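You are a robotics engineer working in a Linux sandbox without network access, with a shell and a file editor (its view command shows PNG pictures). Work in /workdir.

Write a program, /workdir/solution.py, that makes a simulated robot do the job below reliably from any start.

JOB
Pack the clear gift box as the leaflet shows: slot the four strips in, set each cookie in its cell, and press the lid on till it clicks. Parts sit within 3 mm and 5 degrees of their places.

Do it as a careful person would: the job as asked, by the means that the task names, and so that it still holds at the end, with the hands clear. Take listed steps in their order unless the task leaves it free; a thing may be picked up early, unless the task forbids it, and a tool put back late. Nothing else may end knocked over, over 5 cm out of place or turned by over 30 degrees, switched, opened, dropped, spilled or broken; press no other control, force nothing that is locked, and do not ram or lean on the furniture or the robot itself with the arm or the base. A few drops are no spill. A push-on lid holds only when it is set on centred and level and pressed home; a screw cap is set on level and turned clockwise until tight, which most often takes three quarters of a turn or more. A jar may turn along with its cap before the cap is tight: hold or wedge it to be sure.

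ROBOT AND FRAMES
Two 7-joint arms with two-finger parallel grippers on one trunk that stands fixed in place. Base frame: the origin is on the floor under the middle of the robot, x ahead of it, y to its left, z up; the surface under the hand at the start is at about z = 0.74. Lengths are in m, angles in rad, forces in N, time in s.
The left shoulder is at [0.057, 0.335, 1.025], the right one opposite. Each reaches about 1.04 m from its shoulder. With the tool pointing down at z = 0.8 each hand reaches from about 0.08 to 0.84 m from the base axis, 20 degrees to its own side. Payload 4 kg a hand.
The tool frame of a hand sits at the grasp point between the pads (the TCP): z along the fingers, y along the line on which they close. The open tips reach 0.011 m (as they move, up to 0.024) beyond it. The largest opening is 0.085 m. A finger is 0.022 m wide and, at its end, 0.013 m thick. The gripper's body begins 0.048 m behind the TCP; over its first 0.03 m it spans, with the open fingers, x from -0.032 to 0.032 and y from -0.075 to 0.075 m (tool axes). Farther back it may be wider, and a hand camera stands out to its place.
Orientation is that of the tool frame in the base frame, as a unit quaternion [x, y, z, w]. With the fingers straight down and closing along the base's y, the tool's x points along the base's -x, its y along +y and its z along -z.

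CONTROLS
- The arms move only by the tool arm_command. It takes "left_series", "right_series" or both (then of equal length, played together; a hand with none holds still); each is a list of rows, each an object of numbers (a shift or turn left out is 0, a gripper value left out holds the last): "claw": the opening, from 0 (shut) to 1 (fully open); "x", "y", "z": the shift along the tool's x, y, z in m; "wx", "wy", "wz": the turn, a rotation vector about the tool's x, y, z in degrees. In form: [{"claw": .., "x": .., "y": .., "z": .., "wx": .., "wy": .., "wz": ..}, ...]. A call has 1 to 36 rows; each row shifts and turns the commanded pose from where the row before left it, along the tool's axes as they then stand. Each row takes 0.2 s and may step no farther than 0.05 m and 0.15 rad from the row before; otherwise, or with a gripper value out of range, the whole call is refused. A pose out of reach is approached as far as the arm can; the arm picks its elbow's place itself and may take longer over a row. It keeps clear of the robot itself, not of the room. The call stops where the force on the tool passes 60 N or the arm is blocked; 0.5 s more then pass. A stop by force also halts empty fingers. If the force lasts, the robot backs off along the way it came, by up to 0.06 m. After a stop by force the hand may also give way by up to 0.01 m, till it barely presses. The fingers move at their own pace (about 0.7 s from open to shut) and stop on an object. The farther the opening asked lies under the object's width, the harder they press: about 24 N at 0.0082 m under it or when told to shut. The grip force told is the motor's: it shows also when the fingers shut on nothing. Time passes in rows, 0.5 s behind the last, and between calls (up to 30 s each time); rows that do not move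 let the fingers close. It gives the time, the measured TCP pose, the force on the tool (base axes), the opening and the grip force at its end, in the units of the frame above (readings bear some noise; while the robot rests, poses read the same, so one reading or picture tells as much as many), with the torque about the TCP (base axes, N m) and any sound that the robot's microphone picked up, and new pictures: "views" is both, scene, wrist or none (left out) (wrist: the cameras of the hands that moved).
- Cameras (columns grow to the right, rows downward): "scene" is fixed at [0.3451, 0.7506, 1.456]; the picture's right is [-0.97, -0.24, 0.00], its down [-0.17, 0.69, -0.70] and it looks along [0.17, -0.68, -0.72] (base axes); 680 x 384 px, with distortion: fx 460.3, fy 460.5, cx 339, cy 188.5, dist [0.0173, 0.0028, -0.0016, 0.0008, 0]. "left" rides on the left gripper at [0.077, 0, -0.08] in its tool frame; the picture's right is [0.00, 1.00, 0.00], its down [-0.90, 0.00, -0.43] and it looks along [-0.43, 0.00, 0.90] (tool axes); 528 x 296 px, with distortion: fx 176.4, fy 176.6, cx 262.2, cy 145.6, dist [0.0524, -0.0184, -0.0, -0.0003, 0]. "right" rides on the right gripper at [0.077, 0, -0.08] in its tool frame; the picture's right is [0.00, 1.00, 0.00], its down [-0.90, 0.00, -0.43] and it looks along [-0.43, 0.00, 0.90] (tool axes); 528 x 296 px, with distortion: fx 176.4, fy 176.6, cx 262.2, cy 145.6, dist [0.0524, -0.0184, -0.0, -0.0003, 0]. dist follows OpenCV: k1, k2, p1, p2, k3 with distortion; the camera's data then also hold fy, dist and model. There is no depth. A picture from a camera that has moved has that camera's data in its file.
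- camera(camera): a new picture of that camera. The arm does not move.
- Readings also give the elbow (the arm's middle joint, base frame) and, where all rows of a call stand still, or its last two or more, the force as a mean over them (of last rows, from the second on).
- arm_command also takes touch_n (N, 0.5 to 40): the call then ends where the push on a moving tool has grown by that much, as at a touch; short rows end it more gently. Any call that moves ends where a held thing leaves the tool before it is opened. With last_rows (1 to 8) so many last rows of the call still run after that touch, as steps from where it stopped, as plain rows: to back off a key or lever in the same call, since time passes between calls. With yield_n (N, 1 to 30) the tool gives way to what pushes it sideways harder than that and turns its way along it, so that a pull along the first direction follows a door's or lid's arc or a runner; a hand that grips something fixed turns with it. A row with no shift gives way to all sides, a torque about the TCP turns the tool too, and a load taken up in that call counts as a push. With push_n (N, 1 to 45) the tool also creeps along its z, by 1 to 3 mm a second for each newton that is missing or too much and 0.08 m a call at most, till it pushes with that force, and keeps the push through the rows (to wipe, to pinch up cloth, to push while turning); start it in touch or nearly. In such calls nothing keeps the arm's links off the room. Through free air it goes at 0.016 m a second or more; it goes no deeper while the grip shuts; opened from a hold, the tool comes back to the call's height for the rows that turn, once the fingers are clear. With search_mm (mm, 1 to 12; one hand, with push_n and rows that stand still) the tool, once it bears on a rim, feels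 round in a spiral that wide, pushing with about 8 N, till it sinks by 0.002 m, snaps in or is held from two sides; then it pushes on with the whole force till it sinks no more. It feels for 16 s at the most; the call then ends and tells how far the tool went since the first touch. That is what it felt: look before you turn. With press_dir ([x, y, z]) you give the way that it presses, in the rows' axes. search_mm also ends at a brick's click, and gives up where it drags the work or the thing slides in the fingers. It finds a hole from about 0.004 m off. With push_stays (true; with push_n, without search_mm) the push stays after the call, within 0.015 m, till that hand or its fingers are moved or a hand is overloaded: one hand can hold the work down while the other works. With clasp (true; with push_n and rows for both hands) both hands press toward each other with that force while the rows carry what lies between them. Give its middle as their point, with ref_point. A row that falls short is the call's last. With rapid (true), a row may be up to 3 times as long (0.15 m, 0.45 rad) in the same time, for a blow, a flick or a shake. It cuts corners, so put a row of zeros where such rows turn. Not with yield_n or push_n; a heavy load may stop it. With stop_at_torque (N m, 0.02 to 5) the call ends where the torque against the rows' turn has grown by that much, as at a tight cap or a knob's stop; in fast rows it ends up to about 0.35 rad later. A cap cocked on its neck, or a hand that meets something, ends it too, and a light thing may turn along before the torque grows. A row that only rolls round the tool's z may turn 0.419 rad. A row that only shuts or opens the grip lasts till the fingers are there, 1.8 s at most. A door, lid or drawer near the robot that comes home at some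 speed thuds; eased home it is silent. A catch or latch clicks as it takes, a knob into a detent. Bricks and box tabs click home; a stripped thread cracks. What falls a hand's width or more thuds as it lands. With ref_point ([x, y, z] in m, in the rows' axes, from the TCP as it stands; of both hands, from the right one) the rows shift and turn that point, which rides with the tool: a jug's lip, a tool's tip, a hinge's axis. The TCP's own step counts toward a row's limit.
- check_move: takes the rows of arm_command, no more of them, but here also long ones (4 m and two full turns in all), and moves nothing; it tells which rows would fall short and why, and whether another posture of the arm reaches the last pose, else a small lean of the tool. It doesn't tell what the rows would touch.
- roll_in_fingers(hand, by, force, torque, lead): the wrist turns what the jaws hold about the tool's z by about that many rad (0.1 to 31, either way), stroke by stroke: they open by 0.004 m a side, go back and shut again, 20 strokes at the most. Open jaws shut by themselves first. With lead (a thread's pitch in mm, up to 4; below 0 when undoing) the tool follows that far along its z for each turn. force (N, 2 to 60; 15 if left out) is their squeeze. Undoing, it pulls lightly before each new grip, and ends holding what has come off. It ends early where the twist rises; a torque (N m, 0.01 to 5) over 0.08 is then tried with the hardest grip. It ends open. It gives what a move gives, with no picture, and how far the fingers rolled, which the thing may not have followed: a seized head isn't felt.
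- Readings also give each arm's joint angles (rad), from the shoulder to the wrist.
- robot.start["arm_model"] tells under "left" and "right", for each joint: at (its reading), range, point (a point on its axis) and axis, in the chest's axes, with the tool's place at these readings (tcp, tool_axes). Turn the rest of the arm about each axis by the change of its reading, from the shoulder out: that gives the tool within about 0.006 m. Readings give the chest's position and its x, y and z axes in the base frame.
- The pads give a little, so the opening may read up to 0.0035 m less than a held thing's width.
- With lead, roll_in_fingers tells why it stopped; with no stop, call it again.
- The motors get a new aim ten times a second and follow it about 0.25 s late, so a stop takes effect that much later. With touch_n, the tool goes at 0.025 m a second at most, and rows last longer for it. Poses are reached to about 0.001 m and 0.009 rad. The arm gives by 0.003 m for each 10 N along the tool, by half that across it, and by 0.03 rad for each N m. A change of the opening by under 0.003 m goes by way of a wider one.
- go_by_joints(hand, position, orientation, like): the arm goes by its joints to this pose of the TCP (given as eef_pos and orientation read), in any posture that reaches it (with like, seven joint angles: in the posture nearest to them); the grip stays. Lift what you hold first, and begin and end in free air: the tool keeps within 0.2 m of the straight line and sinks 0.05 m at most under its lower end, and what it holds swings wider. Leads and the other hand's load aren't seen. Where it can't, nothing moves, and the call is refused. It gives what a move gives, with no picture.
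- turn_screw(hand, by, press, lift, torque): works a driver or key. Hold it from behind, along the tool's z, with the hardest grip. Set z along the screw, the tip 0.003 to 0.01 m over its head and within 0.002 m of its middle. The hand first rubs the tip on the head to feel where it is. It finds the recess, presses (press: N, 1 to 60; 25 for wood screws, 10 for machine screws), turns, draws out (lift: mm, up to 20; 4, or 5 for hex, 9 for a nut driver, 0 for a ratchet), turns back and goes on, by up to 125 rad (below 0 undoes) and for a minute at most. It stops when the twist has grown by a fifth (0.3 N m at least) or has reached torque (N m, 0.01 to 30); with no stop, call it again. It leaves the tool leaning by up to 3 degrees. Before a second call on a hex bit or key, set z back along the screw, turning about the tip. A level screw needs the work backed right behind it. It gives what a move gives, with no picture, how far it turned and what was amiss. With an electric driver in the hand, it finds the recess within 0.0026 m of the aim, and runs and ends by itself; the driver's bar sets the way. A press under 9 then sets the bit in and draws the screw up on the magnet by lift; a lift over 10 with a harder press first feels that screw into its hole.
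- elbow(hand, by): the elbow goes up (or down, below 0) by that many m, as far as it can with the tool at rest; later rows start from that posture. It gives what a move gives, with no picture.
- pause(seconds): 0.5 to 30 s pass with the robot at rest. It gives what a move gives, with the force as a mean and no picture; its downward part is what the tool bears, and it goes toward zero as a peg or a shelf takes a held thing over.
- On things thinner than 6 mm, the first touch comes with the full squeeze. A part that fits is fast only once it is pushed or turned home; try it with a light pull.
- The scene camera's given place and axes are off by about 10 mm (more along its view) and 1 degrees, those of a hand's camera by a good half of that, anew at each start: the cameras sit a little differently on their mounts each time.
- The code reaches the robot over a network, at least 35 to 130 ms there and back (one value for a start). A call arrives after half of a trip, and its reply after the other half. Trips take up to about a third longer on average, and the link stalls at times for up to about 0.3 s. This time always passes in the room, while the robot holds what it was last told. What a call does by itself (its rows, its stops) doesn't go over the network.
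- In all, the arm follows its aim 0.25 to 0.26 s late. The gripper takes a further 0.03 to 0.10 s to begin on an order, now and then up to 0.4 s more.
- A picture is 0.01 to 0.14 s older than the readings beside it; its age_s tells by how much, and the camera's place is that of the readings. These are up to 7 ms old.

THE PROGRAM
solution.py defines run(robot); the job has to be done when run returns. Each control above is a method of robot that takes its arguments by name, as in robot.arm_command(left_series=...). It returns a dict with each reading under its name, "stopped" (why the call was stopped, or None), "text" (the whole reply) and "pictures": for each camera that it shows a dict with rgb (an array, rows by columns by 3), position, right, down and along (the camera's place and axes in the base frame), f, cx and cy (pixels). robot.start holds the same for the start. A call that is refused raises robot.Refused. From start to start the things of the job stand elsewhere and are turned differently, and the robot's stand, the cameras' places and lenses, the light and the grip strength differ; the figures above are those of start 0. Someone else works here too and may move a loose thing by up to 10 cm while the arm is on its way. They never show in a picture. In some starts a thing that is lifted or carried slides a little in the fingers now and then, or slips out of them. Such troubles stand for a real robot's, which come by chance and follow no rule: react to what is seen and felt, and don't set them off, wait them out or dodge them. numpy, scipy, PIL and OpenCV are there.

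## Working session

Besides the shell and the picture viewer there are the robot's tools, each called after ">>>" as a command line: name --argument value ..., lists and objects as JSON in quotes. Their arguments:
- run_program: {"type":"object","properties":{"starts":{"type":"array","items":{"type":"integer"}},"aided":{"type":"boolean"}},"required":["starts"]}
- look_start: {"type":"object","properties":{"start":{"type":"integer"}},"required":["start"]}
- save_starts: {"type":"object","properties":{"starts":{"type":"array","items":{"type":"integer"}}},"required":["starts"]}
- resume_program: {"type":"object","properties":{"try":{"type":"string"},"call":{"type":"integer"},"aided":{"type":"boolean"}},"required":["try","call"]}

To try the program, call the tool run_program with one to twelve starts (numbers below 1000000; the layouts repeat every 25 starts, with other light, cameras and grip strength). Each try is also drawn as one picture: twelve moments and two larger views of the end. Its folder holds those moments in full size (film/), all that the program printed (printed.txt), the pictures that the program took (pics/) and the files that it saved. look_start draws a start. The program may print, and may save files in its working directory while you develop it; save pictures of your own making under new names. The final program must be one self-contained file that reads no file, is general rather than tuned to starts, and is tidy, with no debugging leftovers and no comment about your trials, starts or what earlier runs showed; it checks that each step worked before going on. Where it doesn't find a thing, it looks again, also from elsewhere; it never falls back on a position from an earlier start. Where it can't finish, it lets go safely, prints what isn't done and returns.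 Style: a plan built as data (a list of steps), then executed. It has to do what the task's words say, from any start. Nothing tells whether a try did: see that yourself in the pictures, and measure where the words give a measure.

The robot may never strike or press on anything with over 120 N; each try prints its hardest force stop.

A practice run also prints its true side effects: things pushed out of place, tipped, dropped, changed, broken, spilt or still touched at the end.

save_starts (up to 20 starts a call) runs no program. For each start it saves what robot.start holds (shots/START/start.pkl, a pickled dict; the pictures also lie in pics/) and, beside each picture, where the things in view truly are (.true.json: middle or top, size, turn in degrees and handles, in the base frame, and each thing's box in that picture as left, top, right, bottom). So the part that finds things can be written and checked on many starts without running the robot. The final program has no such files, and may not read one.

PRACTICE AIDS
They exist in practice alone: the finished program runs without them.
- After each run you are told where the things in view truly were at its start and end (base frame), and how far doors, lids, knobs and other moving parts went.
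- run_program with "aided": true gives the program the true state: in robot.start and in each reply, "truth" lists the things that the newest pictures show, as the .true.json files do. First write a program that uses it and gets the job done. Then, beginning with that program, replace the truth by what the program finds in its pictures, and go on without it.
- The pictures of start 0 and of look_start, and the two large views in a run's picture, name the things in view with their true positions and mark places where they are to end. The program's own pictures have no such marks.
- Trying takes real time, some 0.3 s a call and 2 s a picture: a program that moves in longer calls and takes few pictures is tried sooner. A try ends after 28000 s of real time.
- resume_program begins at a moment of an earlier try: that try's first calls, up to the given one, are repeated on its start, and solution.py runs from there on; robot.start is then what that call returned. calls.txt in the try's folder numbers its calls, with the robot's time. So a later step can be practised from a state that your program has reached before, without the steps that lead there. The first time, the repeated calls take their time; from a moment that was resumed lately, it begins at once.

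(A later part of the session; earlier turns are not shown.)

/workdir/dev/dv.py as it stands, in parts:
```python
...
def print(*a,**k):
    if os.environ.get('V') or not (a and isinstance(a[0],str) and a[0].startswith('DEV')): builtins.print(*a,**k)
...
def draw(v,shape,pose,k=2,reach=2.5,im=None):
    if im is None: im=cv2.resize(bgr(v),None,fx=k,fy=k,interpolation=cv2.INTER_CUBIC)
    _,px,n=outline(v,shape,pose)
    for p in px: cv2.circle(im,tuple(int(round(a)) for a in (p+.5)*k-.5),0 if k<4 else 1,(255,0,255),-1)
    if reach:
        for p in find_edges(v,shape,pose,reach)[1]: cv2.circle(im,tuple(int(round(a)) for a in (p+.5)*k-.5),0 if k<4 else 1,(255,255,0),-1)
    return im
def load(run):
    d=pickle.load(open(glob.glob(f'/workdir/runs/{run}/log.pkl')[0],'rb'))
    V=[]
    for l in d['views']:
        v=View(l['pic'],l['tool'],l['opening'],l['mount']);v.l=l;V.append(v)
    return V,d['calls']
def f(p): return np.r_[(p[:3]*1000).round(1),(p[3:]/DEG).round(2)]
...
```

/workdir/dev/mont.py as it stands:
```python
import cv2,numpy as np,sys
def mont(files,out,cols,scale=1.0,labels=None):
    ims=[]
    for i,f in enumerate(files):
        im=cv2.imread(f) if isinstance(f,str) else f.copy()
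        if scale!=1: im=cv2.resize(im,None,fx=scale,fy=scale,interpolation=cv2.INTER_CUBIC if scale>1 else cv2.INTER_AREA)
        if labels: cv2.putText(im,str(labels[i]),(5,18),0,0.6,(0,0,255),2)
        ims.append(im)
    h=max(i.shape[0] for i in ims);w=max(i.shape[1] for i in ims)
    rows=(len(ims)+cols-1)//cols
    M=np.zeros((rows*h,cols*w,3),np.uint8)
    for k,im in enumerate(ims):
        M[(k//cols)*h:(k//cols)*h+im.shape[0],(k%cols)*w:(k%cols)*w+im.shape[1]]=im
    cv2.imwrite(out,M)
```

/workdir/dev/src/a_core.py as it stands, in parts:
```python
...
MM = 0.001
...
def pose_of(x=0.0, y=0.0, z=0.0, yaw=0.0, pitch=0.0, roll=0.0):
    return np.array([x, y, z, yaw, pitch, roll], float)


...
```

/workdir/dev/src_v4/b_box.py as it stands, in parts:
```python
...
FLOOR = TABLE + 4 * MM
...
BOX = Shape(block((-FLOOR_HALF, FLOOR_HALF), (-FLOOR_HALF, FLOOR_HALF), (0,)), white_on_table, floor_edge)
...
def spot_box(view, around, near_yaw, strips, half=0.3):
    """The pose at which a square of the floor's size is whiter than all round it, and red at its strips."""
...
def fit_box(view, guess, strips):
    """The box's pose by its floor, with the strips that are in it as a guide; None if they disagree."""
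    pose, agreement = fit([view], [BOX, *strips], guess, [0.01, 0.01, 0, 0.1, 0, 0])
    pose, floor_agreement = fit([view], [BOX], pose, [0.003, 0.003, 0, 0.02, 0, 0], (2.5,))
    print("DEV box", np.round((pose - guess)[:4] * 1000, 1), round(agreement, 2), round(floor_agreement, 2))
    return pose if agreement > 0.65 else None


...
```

```bash
cd /workdir/dev; cat src/f_packer.py; cat dv.py
```

```text
# ---------------------------------------------------------------- the work

LOOKOUTS = [np.array(spot) for spot in product((0.38, 0.64), (-0.22, -0.02, 0.18, 0.38))]
SURVEY = [(np.array(spot), height) for height, spots in (
    (0.3, [(0.38, -0.02), (0.38, -0.22), (0.64, -0.22), (0.64, -0.02), (0.68, 0.14), (0.38, 0.18)]),
    (0.24, [(x, y) for y in (0.06, -0.12, -0.3) for x in (0.3, 0.51, 0.72)])) for spot in spots]
ENTRY_SHIFTS = np.array([0, 0, 0.7, -0.7, 0, 1.4, -1.4, 0.7, -0.7, 2, -2]) * MM


def f(p): return np.r_[(p[:3]*1000).round(1),(p[3:]/DEG).round(1)]  # DEV


class Packer:
    """The steps of the job, and what has been seen of the table so far."""

    def __init__(self, robot):
        self.left, self.right = Hand(robot, "left"), Hand(robot, "right")
        self.hand = self.left
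        self.box = pose_of(*np.mean(LOOKOUTS, axis=0), FLOOR)
        self.strips = []
        self.rack = None
        self.picks = 0
        self.survey = cycle(SURVEY)
        self.sightings = {kind: [] for kind in COOKIES}

    def use(self, hand):
        """Make a hand the working one, with the other out of its way."""
        if hand is not self.hand:
            self.hand.park()
            self.hand = hand
        return hand

    def search(self, name, first, spot):
        """Look from a place, then from the lookouts round about, until a thing is spotted."""
        for place in [first] + sorted(LOOKOUTS, key=lambda lookout: apart(lookout, first)):
            found = spot(self.hand.look_down(place, 0.3), place)
            if found is not None:
                return found
        raise Setback(f"no {name} was found")

    def take_postures(self):
        for hand in (self.right, self.left):
            hand.take_posture()
            hand.grip(WIDEST)
            hand.park()

    def withdraw(self):
        """Put back whatever is still held, and take the hands away."""
        for hand in (self.left, self.right):
            if hand.load:
                self.use(hand).put_back()
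        self.hand.park()

    # ------------------------------------------------------------ the box

    def find_box(self):
        self.box = self.search("box", self.box, lambda view, around: spot_box(view, around, self.box[3], self.strips))

    def calibrate(self, name):
        self.use(getattr(self, name))
        self.find_box()
        if not calibrate(self.hand, self.box):
            raise Setback("the views of the box disagree")

    def see_box(self, yaw=None):
        """Measure the box's pose afresh; gives the view."""
        hand = self.hand
        for _ in range(3):
            if yaw is None:
                view = hand.look_down(self.box, 0.235)
            else:
                hand.travel(hand.viewpoint(carry(pose_of(*self.box[:3], yaw), [-0.045, 0, 0]), 0.21, yaw))
                view = hand.look()
            box = fit_box(view, self.box, self.strips)
            if box is not None:
                self.box = box
                return view
            self.find_box()
        raise Setback("the box could not be measured")

    def box_stands(self, view):
        """Whether a close view shows the box where it was measured."""
        shapes = self.strips if len(self.strips) > 2 else [BOX]
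        box, agreement = fit([view], shapes, self.box, [0.005, 0.005, 0, 0.05, 0, 0], (4, 2.5))
        print("DEV stands", f(box - self.box)[[0, 1, 3]], round(agreement, 2))
        return agreement > 0.68 and apart(box, self.box) < 3.5 * MM

    # ------------------------------------------------------------ strips

    def sight_strip(self, strip):
        """Hover over an upright strip and measure it closely."""
        hand = self.hand
        hand.travel(hand.leaning(compose(strip, pose_of(z=32 * MM))), opening=STRIP_OPENING)
        strip, agreement = fit([hand.look()], [STRIP], strip, [0.005, 0.005, 0, 0.05, 0, 0], (10, 5, 2.5))
        print("DEV strip", f(strip), round(agreement, 2))
        if agreement < 0.5:
            raise Setback("the strip is no longer where it was seen")
        return strip

    def take_upright_strip(self, strip):
        hand = self.hand
        self.rack = self.sight_strip(hand.facing(pose_of(*strip[:5])))
        self.picks += 1
        hand.take("strip", self.rack, STRIP_WIDTH, hand.leaning(compose(self.rack, inverse(STRIP_HELD))))
        return hand.load

    def take_flat_strip(self, slab, side):
        """Take a flat strip across its width; its edge on one side is to become its top."""
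        hand = self.hand
        grasp = compose(hand.facing(slab), pose_of(z=fingertip(STRIP_HEIGHT) - 3 * MM))
        hand.travel(hand.leaning(at_height(grasp, grasp[2] + 25 * MM)), opening=SLAB_OPENING)
        hand.take("strip", on_edge(slab, side), STRIP_HEIGHT, hand.leaning(grasp))
        return hand.load

    def pick_racked_strip(self, near, up):
        """Look across the strips that stand near a pose, and take one with its notches the right way."""
        hand = self.hand
        bearing = hand.bearing(near)
        yaw = max(nearest_angle(near[3] + QUARTER, bearing, np.pi), bearing + 10 * DEG)
        for back in (0.07, 0.13, 0.19, 0.02):
            spot = carry(pose_of(*near[:3], yaw), [-back, 0, 0])
            hand.travel(hand.viewpoint(spot, 0.2, yaw, 12 * DEG), opening=WIDEST)
            view = hand.look()
            for strip in sorted(red_bars(view, near), key=lambda bar: apart(bar, view.eye)):
                if not in_box(self.box, strip[:3], 25 * MM) and notches_up(view, strip) == up:
                    return self.take_upright_strip(strip)
        return None

    def pick_fallen_strip(self, near, up):
        """Take a strip that has fallen near a pose; if need be, slide it flat and free first."""
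        for _ in range(4):
            above, aside = (self.hand.look_down(compose(levelled(near), pose_of(y=y)), 0.24) for y in (0, 0.07))
            slab = near = fallen_strip([above, aside], self.box)
            if slab is None:
                return None
            side, notched = hindered_side(above, slab, self.box), notches_up(above, on_edge(slab, 1))
            if upright(slab) and notches_up(aside, on_edge(slab, np.sign(slab[5]))) == up:
                return self.take_upright_strip(on_edge(slab, np.sign(slab[5])))
            if side:
                way = -side * axes_of(levelled(slab))[:, 1]
                top = at_height(slab + 5 * MM * pose_of(*way), carry(slab, SLAB.corners)[:, 2].max())
                self.hand.drag(top, 22 * MM * way, 0, slant=10 * DEG)
            elif notched is not None:
                return self.take_flat_strip(pose_of(*slab[:5]), 1 if notched == up else -1)
        raise Setback("the fallen strip cannot be got at")

    def pick_strip(self, up):
        """Take a strip that was dropped, or else one from the rack."""
        def pick_near(near):
            if near is None:
                return None
            dropped = self.picks > len(self.strips)
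            return dropped and self.pick_fallen_strip(near, up) or self.pick_racked_strip(near, up)

        if not pick_near(self.rack):
            self.search("strip", self.box + pose_of(0.1, 0.05), lambda view, _: pick_near(spot_strip(view, self.box)))

    def turn_strip(self):
        """Pass a flat strip to the right hand, which turns it on edge by one end, and take it back."""
        left, right = self.left, self.right
        flat = left.load.held
        middle = compose(EXCHANGE, pose_of(*carry(flat, [0, 0, -STRIP_HEIGHT / 2]) * [1, 0, 1]))
        vice = compose(middle, pose_of(STRIP_HALF + 4 * MM, pitch=-QUARTER)) - pose_of(yaw=4 * QUARTER)
        rolls = [compose(vice, pose_of(yaw=turn)) for turn in np.linspace(-np.sign(flat[1]) * QUARTER, 0, 14)]
        left.travel(EXCHANGE)
        try:
            right.travel(compose(rolls[0], pose_of(z=0.05)), opening=STRIP_OPENING)
            right.go(rolls[0], step=0.01)
            right.close_on("strip", middle, STRIP_WIDTH)
            left.release(SLAB_OPENING)
            left.go(compose(middle, pose_of(z=0.06)), step=0.02)
            right.go(*rolls[1:])
            strip = self.sight_strip(compose(middle, pose_of(z=STRIP_HEIGHT / 2)))
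            left.go(compose(strip, inverse(STRIP_HELD)), step=0.01)
            left.close_on("strip", strip, STRIP_WIDTH)
            left.load.source = compose(self.rack, inverse(STRIP_HELD))
        finally:
            right.release(STRIP_OPENING)
            right.go(compose(right.aim, pose_of(z=0.06)), step=0.02)
            right.park()

    def strip_in_hand(self, view):
        self.hand.check_load()
        strip, agreement = fit([view], [STRIP], compose(view.tool, pose_of(z=self.hand.load.held[2])), [0.005, 0.002, 0, 0.02, 0, 0], (10, 5, 2.5))
        print("DEV held", f(compose(inverse(view.tool), strip)), round(agreement, 2))
        return compose(inverse(view.tool), strip)

    def feel_home(self, home):
        """Lower the strip, shifting along it while it catches on the rim or a notch; False if it never goes in."""
        hand, entry = self.hand, home[2] + RIM - FLOOR
        for shift in ENTRY_SHIFTS:
            pose = compose(home, pose_of(shift))
            hand.go(at_height(pose, max(hand.aim[2], entry) + 3 * MM), step=4 * MM)
            hand.lower(pose, entry - 5 * MM, touch=2, step=MM)
            print("DEV entry", f(hand.pose - home), hand.stopped is not None)
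            if not hand.stopped:
                gap = hand.lower(pose, home[2] - 4 * MM, touch=4) - 4 * MM
                print("DEV home", f(hand.pose - home), hand.force)
                if gap < 7 * MM:
                    return True
        return False

    def slot_strip(self, up, turn, side):
        """Slot a strip with its notches up or down into the grooves on one side of the box's middle."""
        hand = self.use(self.left)
        if not hand.load:
            self.pick_strip(up)
        if hand.load.width > STRIP_WIDTH:
            self.turn_strip()
        yaw = hand.yaws(self.box, self.box[3] + turn, np.pi)[0]
        held = self.strip_in_hand(self.see_box(yaw))
        seat = compose(self.box, groove(turn, side))
        seat[3] = nearest_angle(seat[3], yaw, np.pi)
        hand.go(at_height(compose(seat, inverse(held)), RIM + STRIP_HEIGHT + 18 * MM), step=0.02)
        view = hand.look()
        held = self.strip_in_hand(view)
        if not self.box_stands(view):
            raise Setback("the box has shifted")
        if not self.feel_home(compose(seat, inverse(held))):
            hand.put_back()
            raise Setback("the strip does not go into its grooves")
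        self.strips.append(slotted(turn, side))
        hand.release(14 * MM)

    def press_strip(self, turn, side):
        """Press on a slotted strip with a fingertip, and feel that it is down."""
        hand = self.hand
        top = compose(self.box, groove(turn, side))
        top[3] = nearest_angle(top[3], hand.pose[3], np.pi)
        top = compose(top, pose_of(0, 6 * MM, fingertip(0)))
        hand.travel(at_height(top, top[2] + 14 * MM), opening=0)
        gap = hand.lower(top, top[2] - 4 * MM, touch=5) - 4 * MM
        print("DEV pressed", round(gap * 1000, 1), hand.force)
        if abs(gap) > 2.5 * MM:
            hand.rise()
            self.see_box()
            raise Setback("the strip's top is not at its height")

    # ------------------------------------------------------------ cookies

    def sight(self, kind, cookie, agreement):
        """Note where a cookie was seen; the surest sighting comes last."""
        known = [item for item in self.sightings[kind] if apart(item[0], cookie) > 0.025]
        self.sightings[kind] = sorted(known + [(cookie, agreement)], key=lambda item: item[1])

    def survey_cookies(self):
        """Look for cookies from the next lookout."""
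        spot, height = next(self.survey)
        view = self.use(self.right if spot[1] < 0.1 else self.left).look_down(spot, height)
        for kind in COOKIES:
            for cookie, agreement in spot_cookies(view, kind, self.box, 0.8 * height):
                self.sight(kind, cookie, agreement)
        print("DEV sightings", spot, {k[0]: [f(c)[:2].round().astype(int).tolist() for c, a in v] for k, v in self.sightings.items()})

    def find_cookie(self, kind, seat):
        """Bring the better hand over a cookie of a kind; gives the cookie's pose and the view of it."""
        for _ in range(len(SURVEY) + 1):
            while self.sightings[kind]:
                cookie, _ = self.sightings[kind].pop()
                hand = self.use(max((self.left, self.right), key=lambda h: (least_pitch(h, cookie, seat), h is self.hand)))
                for _ in range(3):
                    view = hand.look_down(cookie, 0.2, COOKIE_OPENING)
                    near = spot_cookies(view, kind, self.box, 0.15)
                    if not near:
                        break
                    cookie, agreement = min(near, key=lambda item: apart(item[0], view.eye))
                    print("DEV cookie", kind, hand.name, f(cookie)[:2], round(agreement, 2))
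                    if apart(cookie, view.eye) < 0.015 and agreement > 0.7:
                        self.sight(kind, cookie, 2.0)
                        return cookie, view
            self.survey_cookies()
        raise Setback(f"no {kind} cookie was found")

    def pick_cookie(self, kind, seat):
        cookie, view = self.find_cookie(kind, seat)
        hand = self.hand
        least = least_pitch(hand, cookie, seat)
        choices = [(clutter(view, cookie, yaw) - 0.02 * pitch + 0.001 * abs(yaw - hand.pose[3]), yaw, pitch)
                   for pitch in PINCH_PITCHES[PINCH_PITCHES <= least][:3] if np.isfinite(least)
                   for yaw in pinch_yaws(hand, cookie, pitch)]
        if not choices:
            raise Setback(f"the {kind} cookie is out of reach")
        _, yaw, pitch = min(choices)
        waist = at_height(cookie, TABLE + COOKIE_WAIST)
        grasp = pinch_pose(waist, yaw, pitch)
        hand.travel(at_height(grasp, grasp[2] + 35 * MM))
        again, agreement = fit_cookie(hand.look(), kind, cookie)
        print("DEV hover", round(pitch / DEG), round(min(choices)[0], 3), f(again - cookie)[:2], round(agreement, 2))
        if agreement < 0.4 or apart(again, cookie) > 5 * MM:
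            raise Setback(f"the {kind} cookie is no longer where it was seen")
        hand.take(f"{kind} cookie", waist, COOKIE_WIDTH, grasp)

    def seat(self, cell):
        return compose(self.box, pose_of(*np.array(cell) * CELL))

    def set_cookie(self, kind, cell):
        """Set a cookie of a kind into a cell of the box."""
        if not self.hand.load:
            self.pick_cookie(kind, self.seat(cell))
        hand, seat = self.hand, self.seat(cell)
        pitch, waist = hand.load.source[4], hand.load.held[:3] * [1, 0, 1]
        poses = [release_pose(self.box, seat, yaw, pitch, waist) for yaw in pinch_yaws(hand, seat, pitch)]
        if not poses:
            hand.put_back()
            raise Setback("the cell is out of reach")
        pose = min(poses, key=lambda pose: pose[2] + 0.001 * abs(pose[3] - hand.pose[3]))
        hand.travel(at_height(pose, pose[2] + 22 * MM), step=0.025)
        view = hand.look()
        hand.check_load()
        if not self.box_stands(view):
            measured = self.box
            self.see_box()
            if apart(self.box, measured) > MM:
                raise Setback("the box has shifted")
            hand.travel(at_height(pose, pose[2] + 22 * MM), step=0.025)
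        gap = hand.lower(pose, pose[2], touch=3, step=4 * MM)
        print("DEV drop", cell, round((pose[2] - FLOOR) * 1000), f(hand.pose - pose), hand.stopped is not None)
        if gap > 4 * MM:
            raise Setback("the cookie met something over its cell")
        self.sightings[kind].pop()
        hand.release(42 * MM)

    def measure_cookie(self, view, kind, cell):
        """The pose of the cookie in a cell, from a view of the box or else from right over the cell."""
        for height in (0.2, 0.17, 0.23, None):
            cookie, agreement = fit_cookie(view, kind, self.seat(cell))
            print("DEV landed", cell, f(cookie - self.seat(cell))[:2], round(agreement, 2))
            if agreement > 0.5:
                return cookie
            if height:
                view = self.hand.look_down(self.seat(cell), height)
        raise Setback(f"no upright {kind} cookie shows in its cell")

    def slide_cookie(self, cookie, seat):
        """Lay the fingertips on a cookie's dome and slide it to the middle of its cell."""
        top = compose(seat, pose_of(*np.clip(local(seat, cookie[:3])[:2], -2.5 * MM, 2.5 * MM), COOKIE_HEIGHT))
        hand = self.use(min((self.hand, self.left, self.right), key=lambda h: abs(h.overreach(at_height(top, TRAVEL)))))
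        hand.drag(top, seat - cookie, SLIDE_OPENING)

    def centre_cookies(self, slack, *cells):
        """See that the cookies in some cells sit in the middle of them, and slide those that do not."""
        for _ in range(3):
            view = self.see_box()
            cookies = [(self.measure_cookie(view, kind, cell), self.seat(cell)) for kind, cell in cells]
            astray = [pair for pair in cookies if apart(*pair) > slack]
            if not astray:
                return
            for cookie, seat in astray:
                self.slide_cookie(cookie, seat)
        raise Setback("a cookie does not stay in the middle of its cell")

    # ------------------------------------------------------------ the lid

    def pick_lid(self):
        hand = self.hand
        lid = self.search("lid", self.box + pose_of(0, 0.2), lambda view, around: spot_lid(view, around, self.box))
        lid[3] = hand.yaws(lid, lid[3], QUARTER)[0]
        hand.travel(hand.viewpoint(carry(lid, [-0.04, 0, 0]), 0.2, lid[3]), opening=45 * MM)
        lid = fit([hand.look()], [LID], lid, [0.005, 0.005, 0, 0.05, 0, 0])[0]
        hand.travel(compose(lid, pose_of(z=0.06)))
        lid, agreement = fit([hand.look()], [LID], lid, [0.005, 0.005, 0, 0.05, 0, 0])
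        print("DEV lid", f(lid), round(agreement, 2))
        if agreement < 0.5:
            raise Setback("the lid is no longer where it was seen")
        hand.take("lid", lid, KNOB_WIDTH, compose(lid, inverse(LID_HELD)))

    def lid_in_hand(self, view):
        self.hand.check_load()
        lid, agreement = fit([view], [LID], compose(view.tool, LID_HELD), [0.005, 0.002, 0.003, 0.03, 0.03, 0])
        print("DEV held", f(compose(inverse(view.tool), lid)), round(agreement, 2))
        return compose(inverse(view.tool), lid)

    def press_lid(self):
        """Set the lid on the box and press until it clicks."""
        self.use(self.right if self.left.load else self.left)
        self.see_box()
        hand = self.use(self.left)
        if not hand.load:
            self.pick_lid()
        seat = pose_of(*self.box[:2], LID_HOME, hand.yaws(self.box, self.box[3], QUARTER)[0])
        hand.travel(at_height(seat, TRAVEL), step=0.025)
        view = hand.look()
        home = compose(seat, inverse(self.lid_in_hand(view)))
        if not self.box_stands(view):
            raise Setback("the box has shifted")
        hand.go(at_height(home, home[2] + 13 * MM), step=0.01)
        gap = hand.lower(home, home[2] - 3 * MM, touch=3, step=MM) - 3 * MM
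        print("DEV lid touch", f(hand.pose - home), hand.heard)
        if gap > 4.5 * MM:
            raise Setback("the lid rests on the rim")
        for force in (22, 30, 40):
            hand.lower(home, hand.aim[2] - 20 * MM, touch=force, step=MM)
            print("DEV lid press", force, f(hand.pose - home), hand.force, hand.heard)
            if "snap" in hand.heard:
                hand.release(45 * MM)
                hand.look()  # DEV
                return
        raise Setback("the lid does not click")


import sys,glob,pickle,time
src=''.join(open(f).read() for f in sorted(glob.glob('/workdir/dev/src/*.py')))
import builtins,os
def print(*a,**k):
    if os.environ.get('V') or not (a and isinstance(a[0],str) and a[0].startswith('DEV')): builtins.print(*a,**k)
exec(compile(src,'src','exec'))
from mont import mont
np.set_printoptions(precision=4,suppress=True,linewidth=200)
def oldview(l,mount=np.zeros(6)):
    pic=l['pic'];given=np.array([pic['right'],pic['down'],pic['along']]).T
    tool=pose_from(l['p'],given@CAMERA_AXES.T)
    tool[:3]=pic['position']-axes_of(tool)@CAMERA_PLACE
    return View(pic,tool,l['w'],mount)
def oldmount(y):
    return np.r_[CAMERA_AXES@y[:3],CAMERA_AXES@y[3:6]]
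def bgr(v): return np.uint8(np.clip(v.rgb[:,:,::-1],0,255)).copy()
def draw(v,shape,pose,k=2,reach=2.5,im=None):
    if im is None: im=cv2.resize(bgr(v),None,fx=k,fy=k,interpolation=cv2.INTER_CUBIC)
    _,px,n=outline(v,shape,pose)
    for p in px: cv2.circle(im,tuple(int(round(a)) for a in (p+.5)*k-.5),0 if k<4 else 1,(255,0,255),-1)
    if reach:
        for p in find_edges(v,shape,pose,reach)[1]: cv2.circle(im,tuple(int(round(a)) for a in (p+.5)*k-.5),0 if k<4 else 1,(255,255,0),-1)
    return im
def load(run):
    d=pickle.load(open(glob.glob(f'/workdir/runs/{run}/log.pkl')[0],'rb'))
    V=[]
    for l in d['views']:
        v=View(l['pic'],l['tool'],l['opening'],l['mount']);v.l=l;V.append(v)
    return V,d['calls']
def f(p): return np.r_[(p[:3]*1000).round(1),(p[3:]/DEG).round(2)]
def calls(C,a,b,hand='left'):
    prev=None
    for i,(n,k,r) in enumerate(C):
        if hand+'_eef_pos' not in r: 
            if a<=i+1<=b: print(i+1,n)
            continue
        R=Rotation.from_quat(r[hand+'_orientation']).as_matrix();p=np.array(r[hand+'_eef_pos'])
        if a<=i+1<=b and prev is not None:
            q,Q=prev[0].copy(),prev[1].copy()
            for row in k.get(hand+'_series',[]):
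                q=q+Q@[row.get(c,0) for c in 'xyz'];Q=Q@Rotation.from_rotvec(np.radians([row.get(c,0) for c in('wx','wy','wz')])).as_matrix()
            print(i+1,n,len(k.get(hand+'_series',[])),'t',r['time'],'p',(p*1000).round(1),'asked',((q-prev[0])*1000).round(1),'err',((p-q)*1000).round(1),np.degrees(Rotation.from_matrix(R@Q.T).as_rotvec()).round(2),'F',r[hand+'_wrist_force'],r[hand+'_wrist_torque'],r[hand+'_grip_width'],(r['stopped'] or '')[:40])
        prev=p,R
def moves(C,skip=0.0015):
    """print whenever a truth entry appears at a place not seen before"""
    seen={}
    for i,(n,k,r) in enumerate(C):
        for t in r.get('truth') or []:
            c=np.array(t['centre']);L=seen.setdefault(t['name'],[])
            if not any(np.linalg.norm(c-o)<skip for o in L):
                if i>8 and any(w in t['name'] for w in('cookie','strip','box','lid')): print(i+1,t['name'][:12],t['centre'],t['yaw'],t['tilt'],end=' | ')
                L.append(c)
    print()
```

```bash
cd /workdir/runs; ls 028_start89; head -70 028_start89/dev.txt; cat 028_start89/printed.txt | head -20
```

```text
calls.txt
dev.txt
film
film.png
log.pkl
pics
printed.txt
solution.py
  6 done bring the arms into posture
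  8 spot 0.6 1.0
 22 calib right [468.3  26.4 743.7 -50.7  -0.    0. ] [-8.1  2.9  2.   2.3 -1.7 -5.8] 0.98
 22 done measure the right camera on the box
 25 spot 0.6 1.0
 39 calib left [468.3  26.6 743.3 -52.8  -0.    0. ] [  6.2  -0.6 -12.9  -2.2  -6.5  -0.5] 0.99
 39 done measure the left camera on the box
 45 strip [645.9  92.3 772.   90.9  -0.    0. ] 0.99
 47 grip strip [ 0.4  0.2 -9.1 -0.  -0.   0. ] 0.0031 [-0.5 -0.1  0.6]
 50 box [ 0.7 -3.7  0.   0.6] 0.72 0.72
 50 held [ 1.   0.2 -9.1 -0.1 -0.  -0. ] 0.95
 52 held [ 1.   0.2 -9.1 -0.1 -0.  -0. ] 0.94
 52 stands [ 0.1 -0.  -0.1] 0.72
 54 entry [-0.4  0.8 31.8 -0.1 -0.2 -0.1] True
 56 entry [-0.5  0.2 31.3 -0.1 -0.2 -0.1] True
 58 entry [ 0.1 -0.2 31.6  0.1 -0.3 -0.2] True
 60 entry [ 0.4 -1.4 31.8 -0.1 -0.2 -0.1] True
 62 entry [ 0.2  0.2 31.5 -0.1 -0.2 -0.1] True
 64 entry [ 0.9  1.7 31.6 -0.1 -0.2 -0.1] True
 66 entry [ 0.2 -1.7 31.6 -0.1 -0.2 -0.1] True
 68 entry [ 0.3  0.4 31.5 -0.1 -0.2 -0.1] True
 70 entry [ 1.  -0.8 31.6 -0.1 -0.2 -0.1] True
 72 entry [ 0.3  2.3 31.7 -0.1 -0.2 -0.1] True
 74 entry [ 0.4 -2.3 31.7 -0.1 -0.2 -0.1] True
 78 slot in the near strip, notches up: the strip does not go into its grooves
 83 bar [680.   92.6 759.8  90.9  -0.1  87.8] 0.88
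 83 bar [712.6  93.3 760.6  91.   -0.   88.4] 0.87
 83 bar [745.5  93.9 760.6  90.9  -0.1  88.2] 0.87
 83 bar [646.   93.6 761.6  90.7  -0.1  88. ] 0.91
 83 bar [680.   92.6 759.8  90.9  -0.1  87.8] 0.88
 83 bar [712.6  93.3 760.6  90.9  -0.   88.4] 0.87
 83 bar [745.5  93.9 760.6  90.9  -0.1  88.2] 0.87
 87 strip [645.9  93.3 772.   90.8  -0.    0. ] 0.99
 89 grip strip [ 0.2  0.1 -9.6 -0.   0.   0. ] 0.0026 [ 0.  -0.8  0.7]
 92 box [-0.   0.6  0.  -1. ] 0.74 0.74
 92 held [ 0.6  0.1 -9.6 -0.2 -0.   0. ] 0.96
 94 held [ 0.6  0.1 -9.6 -0.3 -0.   0. ] 0.96
 94 stands [ 0.4 -0.  -0.1] 0.75
 96 entry [-0.   0.6 32.8 -0.1  0.2  0. ] True
 98 entry [-0.   0.3 33.  -0.1  0.2  0. ] True
100 entry [-0.5  0.9 33.  -0.1  0.2  0. ] True
102 entry [ 0.2 -0.5 33.1 -0.1  0.2  0. ] True
104 entry [-1.1 -0.9 32.9 -0.1  0.2  0. ] True
106 entry [ 0.7  1.1 32.9 -0.1  0.2  0. ] True
108 entry [-0.4 -1.4 32.9 -0.1  0.2  0. ] True
110 entry [ 0.3  0.7 32.8 -0.1  0.2  0. ] True
112 entry [-0.8 -0.  32.9 -0.1  0.2  0. ] True
114 entry [-0.3  2.6 32.9 -0.1  0.2  0. ] True
116 entry [-0.7 -1.7 32.9 -0.1  0.2  0. ] True
122 slot in the near strip, notches up: the strip does not go into its grooves
127 bar [679.6  92.3 759.6  90.7   0.1  87.9] 0.88
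127 bar [707.4  90.4 777.4  90.4  -0.5  57.6] 0.89
127 room [0.47 0.23]
129 slide [22.   0.2] -6.0 False
134 bar [645.4  94.4 763.   90.3   0.3 -89.3] 0.73
134 bar [745.7  93.4 759.4  90.5  -0.2  87.3] 0.85
134 bar [677.4  94.1 762.5  90.6   0.2 -84.7] 0.7
134 bar [711.8  93.9 761.9  90.6   0.2  87.3] 0.91
134 bar [745.7  93.4 759.4  90.5  -0.2  87.3] 0.85
138 strip [645.1  93.2 772.   90.3  -0.    0. ] 0.98
140 grip strip [ 0.1 -0.2 -9.1  0.   0.  -0. ] 0.0027 [ 0.  -0.3  0.3]
143 box [-0.   0.   0.  -0.2] 0.75 0.74
143 held [ 0.2  0.2 -9.1 -0.2 -0.   0. ] 0.98
145 held [ 0.2  0.1 -9.1 -0.3 -0.   0. ] 0.99
145 stands [ 0.3 -0.  -0.1] 0.74
147 entry [ 0.3  0.2 32.5  0.1  0.1 -0.1] True
149 entry [ 0.3  0.2 32.4  0.1  0.1 -0.1] True
151 entry [ 0.4  1.3 32.5  0.1  0.1 -0.1] True
153 entry [-0.1 -0.4 32.5  0.1  0.  -0.2] True
155 entry [-0.2  0.1 32.6  0.1  0.1 -0.1] True
78 slot in the near strip, notches up: the strip does not go into its grooves
122 slot in the near strip, notches up: the strip does not go into its grooves
175 slot in the near strip, notches up: the strip does not go into its grooves
217 slot in the near strip, notches up: the strip does not go into its grooves
259 slot in the near strip, notches up: the strip does not go into its grooves
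260 Not done: slot in the near strip, notches up; press down the near strip, notches up; slot in the far strip, notches up; press down the far strip, notc
```

```bash
cd /workdir/dev; cat > t10.py <<'E'
from dv import *
V,C=load('028_start89')
for v in V[:24]: print(v.l['n'],v.l['hand'],v.l['where'][-2:])
v=[v for v in V if v.l['n']==50][0]
g=pose_of(0.4683,0.0266,FLOOR,-52.8*MM)
b=fit_box(v,g,[])
print(f(b))
im=draw(v,BOX,g,k=3);im2=draw(v,BOX,b,k=3)
cv2.imwrite('/tmp/a.png',np.vstack([im[:,300:1300],im2[:,300:1300]]))
E
V=1 python t10.py
```

```text
8 right ['search', 'look_down']
10 right ['calibrate', 'calibrate']
12 right ['calibrate', 'calibrate']
14 right ['calibrate', 'calibrate']
16 right ['calibrate', 'calibrate']
18 right ['calibrate', 'calibrate']
20 right ['calibrate', 'calibrate']
22 right ['calibrate', 'calibrate']
25 left ['search', 'look_down']
27 left ['calibrate', 'calibrate']
29 left ['calibrate', 'calibrate']
31 left ['calibrate', 'calibrate']
33 left ['calibrate', 'calibrate']
35 left ['calibrate', 'calibrate']
37 left ['calibrate', 'calibrate']
39 left ['calibrate', 'calibrate']
41 left ['search', 'look_down']
43 left ['pick_near', 'pick_racked_strip']
45 left ['take_upright_strip', 'sight_strip']
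50 left ['slot_strip', 'see_box']
52 left ['carry_out', 'slot_strip']
81 left ['<genexpr>', 'look_down']
83 left ['<genexpr>', 'look_down']
85 left ['pick_near', 'pick_racked_strip']
DEV box [0.1 0.  0.  0.5] 0.99 0.99
[468.4  26.6 744.   -3.   -0.    0. ]
```

View /tmp/a.png

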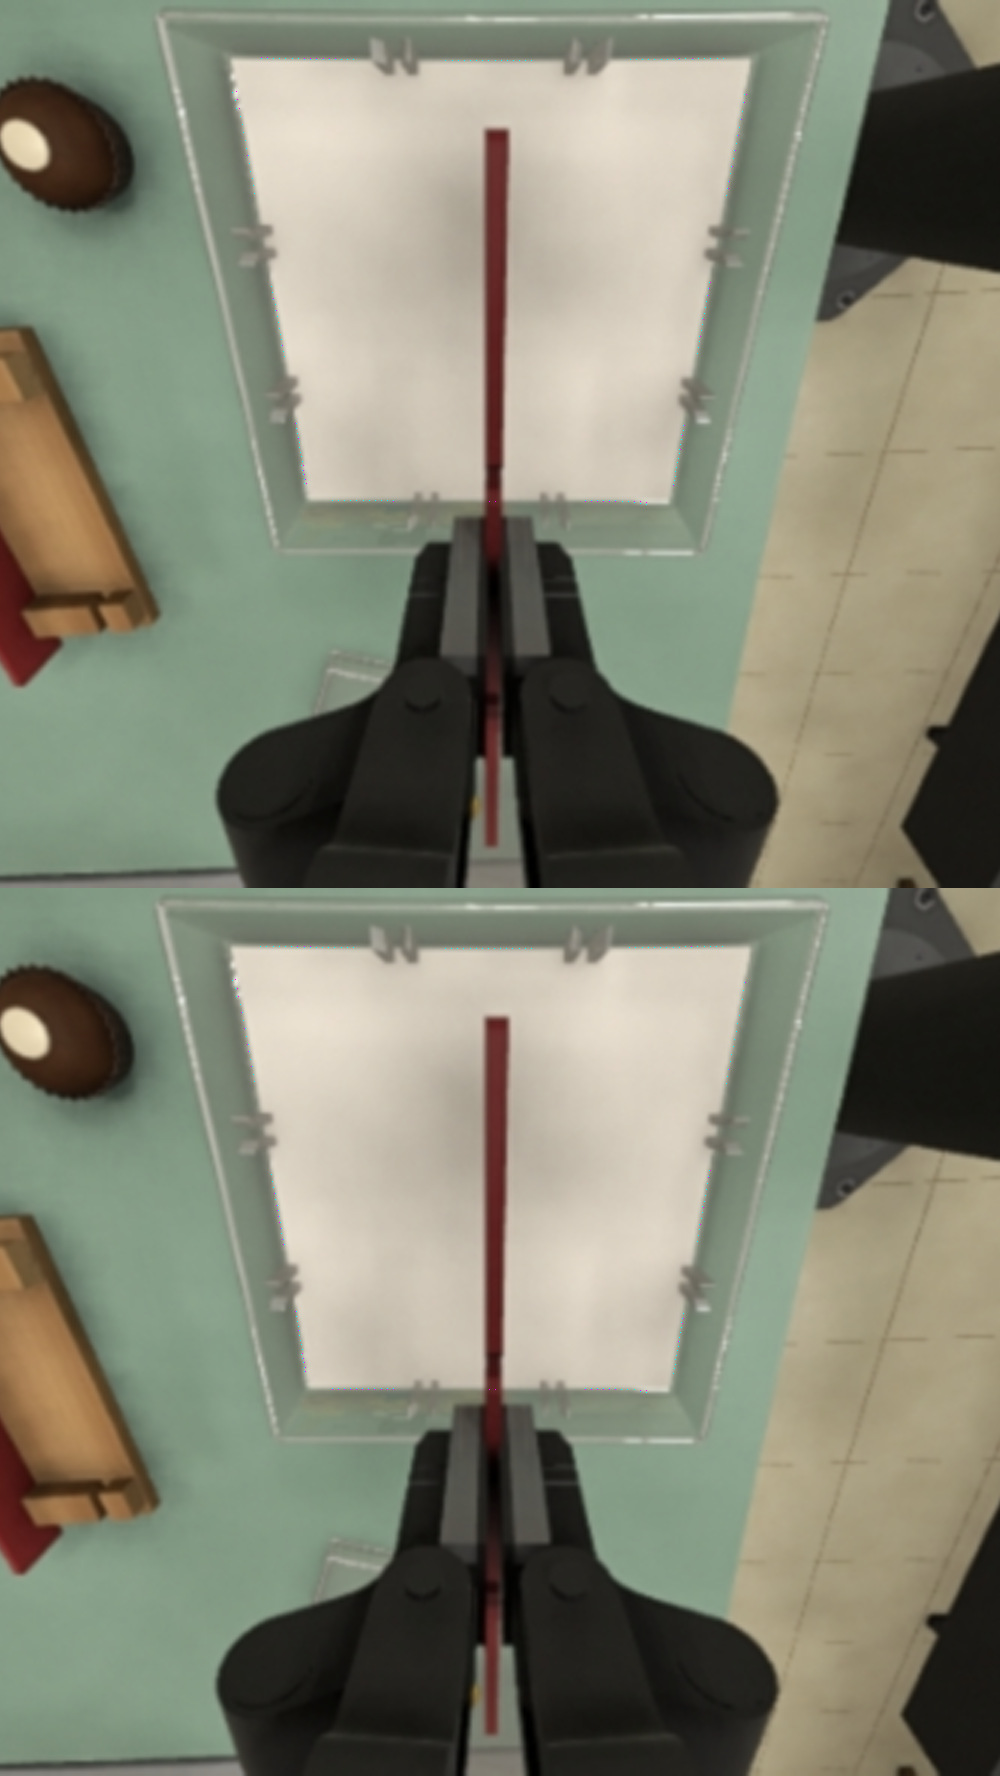

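```bash
cd /workdir/dev; cat > t10.py <<'E'
from dv import *
V,C=load('028_start89')
v0=[v for v in V if v.l['n']==25][0]
g=spot_box(v0,pose_of(0.468,0.026,FLOOR),-0.05,[])
print(f(g))
v=[v for v in V if v.l['n']==50][0]
b=fit_box(v,g,[])
print(f(b))
im=draw(v,BOX,g,k=4);im2=draw(v,BOX,b,k=4)
cv2.imwrite('/tmp/a.png',np.vstack([im[:800,500:1600],im2[:800,500:1600]]))
E
V=1 python t10.py; grep -h " box " ../runs/02[348]_start*/dev.txt | grep -v done| awk '{print $(NF-1)}' | sort | uniq -c
```

```text
DEV spot 0.6 1.0
[467.2   20.   744.    -2.95  -0.     0.  ]
DEV box [ 0.7 -3.7  0.   0.6] 0.72 0.72
[467.9   16.3  744.    -2.92  -0.     0.  ]
      1 0.72
      2 0.74
      2 0.75
      3 0.86
      5 0.87
      3 0.88
      4 0.89
      6 0.9
      7 0.91
      8 0.92
      9 0.93
     16 0.94
     17 0.95
     31 0.96
     48 0.97
     48 0.98
     55 0.99
     28 1.0
     15 and
      7 box
```

View /tmp/a.png

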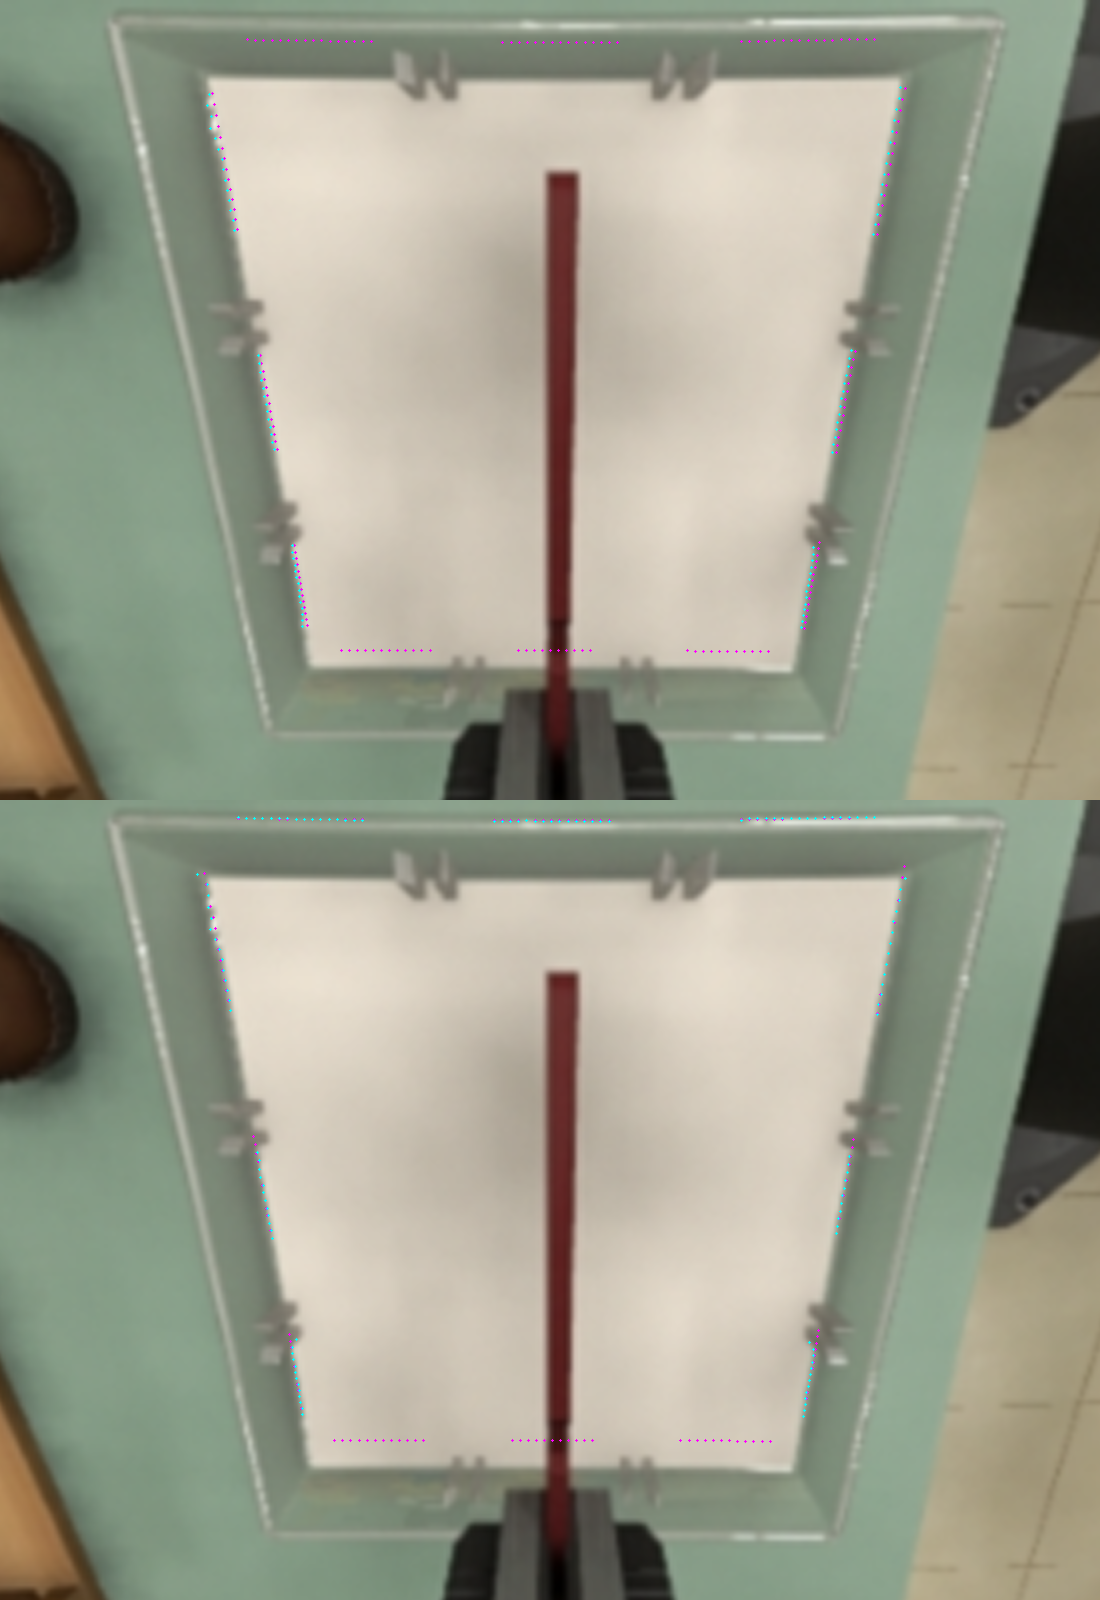

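```bash
cd /workdir/runs; grep -n "sightings" 028_start78/dev.txt | head -30 | cut -c1-230; grep -n "cookie" 028_start78/dev.txt | tail -30 | cut -c1-200
```

```text
55:135 sightings [ 0.38 -0.02] {'w': [], 'y': [[548, -139]], 'b': [[450, -216]]}
56:137 sightings [ 0.38 -0.22] {'w': [], 'y': [[548, -139]], 'b': [[570, -231], [450, -218]]}
57:139 sightings [ 0.64 -0.22] {'w': [], 'y': [[548, -139], [727, -215]], 'b': [[452, -218], [572, -231]]}
58:141 sightings [ 0.64 -0.02] {'w': [[822, -92]], 'y': [[726, -211], [548, -138], [676, 77]], 'b': [[572, -228], [452, -218], [778, 37], [657, -71]]}
101:214 sightings [0.68 0.14] {'w': [], 'y': [], 'b': [[572, -228], [452, -218], [778, 38], [657, -71]]}
102:216 sightings [0.38 0.18] {'w': [], 'y': [], 'b': [[572, -228], [452, -218], [778, 38], [657, -71]]}
103:219 sightings [0.3  0.06] {'w': [], 'y': [], 'b': [[572, -228], [452, -218], [778, 38], [657, -71]]}
104:221 sightings [0.51 0.06] {'w': [], 'y': [], 'b': [[572, -228], [452, -218], [778, 38], [657, -71]]}
105:223 sightings [0.72 0.06] {'w': [], 'y': [], 'b': [[572, -228], [656, -72], [452, -218], [779, 38]]}
106:225 sightings [ 0.3  -0.12] {'w': [], 'y': [], 'b': [[572, -228], [656, -72], [449, -217], [779, 38]]}
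107:227 sightings [ 0.51 -0.12] {'w': [], 'y': [], 'b': [[656, -72], [452, -217], [571, -230], [779, 38]]}
108:229 sightings [ 0.72 -0.12] {'w': [], 'y': [], 'b': [[452, -217], [571, -230], [656, -70], [779, 38]]}
109:231 sightings [ 0.3 -0.3] {'w': [], 'y': [], 'b': [[452, -217], [571, -230], [656, -70], [779, 38]]}
110:233 sightings [ 0.51 -0.3 ] {'w': [], 'y': [], 'b': [[452, -220], [656, -70], [572, -232], [779, 38]]}
111:235 sightings [ 0.72 -0.3 ] {'w': [], 'y': [], 'b': [[574, -232], [452, -220], [656, -70], [779, 38]]}
112:237 sightings [ 0.38 -0.02] {'w': [], 'y': [], 'b': [[574, -232], [452, -220], [656, -70], [779, 38]]}
113:239 sightings [ 0.38 -0.22] {'w': [], 'y': [], 'b': [[570, -231], [656, -70], [779, 38], [450, -218]]}
114:241 sightings [ 0.64 -0.22] {'w': [], 'y': [], 'b': [[452, -218], [656, -70], [779, 38], [572, -231]]}
115:243 sightings [ 0.64 -0.02] {'w': [], 'y': [], 'b': [[573, -228], [452, -218], [778, 37], [657, -71]]}
116:246 sightings [0.68 0.14] {'w': [], 'y': [], 'b': [[573, -228], [452, -218], [778, 38], [657, -71]]}
118:249 sightings [0.38 0.18] {'w': [], 'y': [], 'b': [[573, -228], [452, -218], [778, 38], [657, -71]]}
119:252 sightings [0.3  0.06] {'w': [], 'y': [], 'b': [[573, -228], [452, -218], [778, 38], [657, -71]]}
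120:254 sightings [0.51 0.06] {'w': [], 'y': [], 'b': [[573, -228], [452, -218], [778, 38], [657, -71]]}
121:256 sightings [0.72 0.06] {'w': [], 'y': [], 'b': [[573, -228], [656, -71], [452, -218], [779, 38]]}
122:258 sightings [ 0.3  -0.12] {'w': [], 'y': [], 'b': [[573, -228], [656, -71], [449, -217], [779, 38]]}
123:260 sightings [ 0.51 -0.12] {'w': [], 'y': [], 'b': [[656, -71], [452, -218], [571, -230], [779, 38]]}
124:262 sightings [ 0.72 -0.12] {'w': [], 'y': [], 'b': [[452, -218], [571, -230], [656, -70], [779, 38]]}
125:264 sightings [ 0.3 -0.3] {'w': [], 'y': [], 'b': [[452, -218], [571, -230], [656, -70], [779, 38]]}
126:266 sightings [ 0.51 -0.3 ] {'w': [], 'y': [], 'b': [[656, -70], [452, -220], [572, -232], [779, 38]]}
127:268 sightings [ 0.72 -0.3 ] {'w': [], 'y': [], 'b': [[574, -232], [656, -70], [452, -220], [779, 38]]}
59:143 cookie white right [824.1 -92.3] 1.0
61:147 grip white cookie [  3.2  -0.2 -20.5 195.9 -19.3   5.4] 0.0351 [-0.5  0.5  1.5]
64:153 done set a white cookie in cell (0, 0)
70:161 done centre the cookie in cell (0, 0)
71:164 cookie yellow left [677.1  77.2] 1.0
73:168 grip yellow cookie [ -0.8  -0.5 -20.3 -22.5  -0.   -0. ] 0.0351 [-0.7 -0.4  0.7]
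76:174 done set a yellow cookie in cell (1, 0)
79:176 done centre the cookie in cell (1, 0)
80:178 cookie yellow left [ 548.4 -140.4] 1.0
82:182 grip yellow cookie [ -0.1  -0.2 -20.  -75.    0.    0. ] 0.0347 [-0.5 -0.1  0.1]
85:188 done set a yellow cookie in cell (0, 1)
91:196 done centre the cookie in cell (0, 1)
92:199 cookie yellow right [ 728.1 -215.1] 1.0
94:203 grip yellow cookie [ -0.1   0.1 -19.4  67.5   0.   -0. ] 0.035 [-0.5  0.   0. ]
97:209 done set a yellow cookie in cell (-1, 0)
100:211 done centre the cookie in cell (-1, 0)
117:246 set a yellow cookie in cell (0, -1): no yellow cookie was found
134:281 set a yellow cookie in cell (0, -1): no yellow cookie was found
151:317 set a yellow cookie in cell (0, -1): no yellow cookie was found
168:352 set a yellow cookie in cell (0, -1): no yellow cookie was found
185:387 set a yellow cookie in cell (0, -1): no yellow cookie was found
186:388 Not done: set a yellow cookie in cell (0, -1); centre the cookie in cell (0, -1); set a brown cookie in cell (1, 1); centre the cookie in cell (1, 1); set a brown cookie in cell (-1, 1); centr
```

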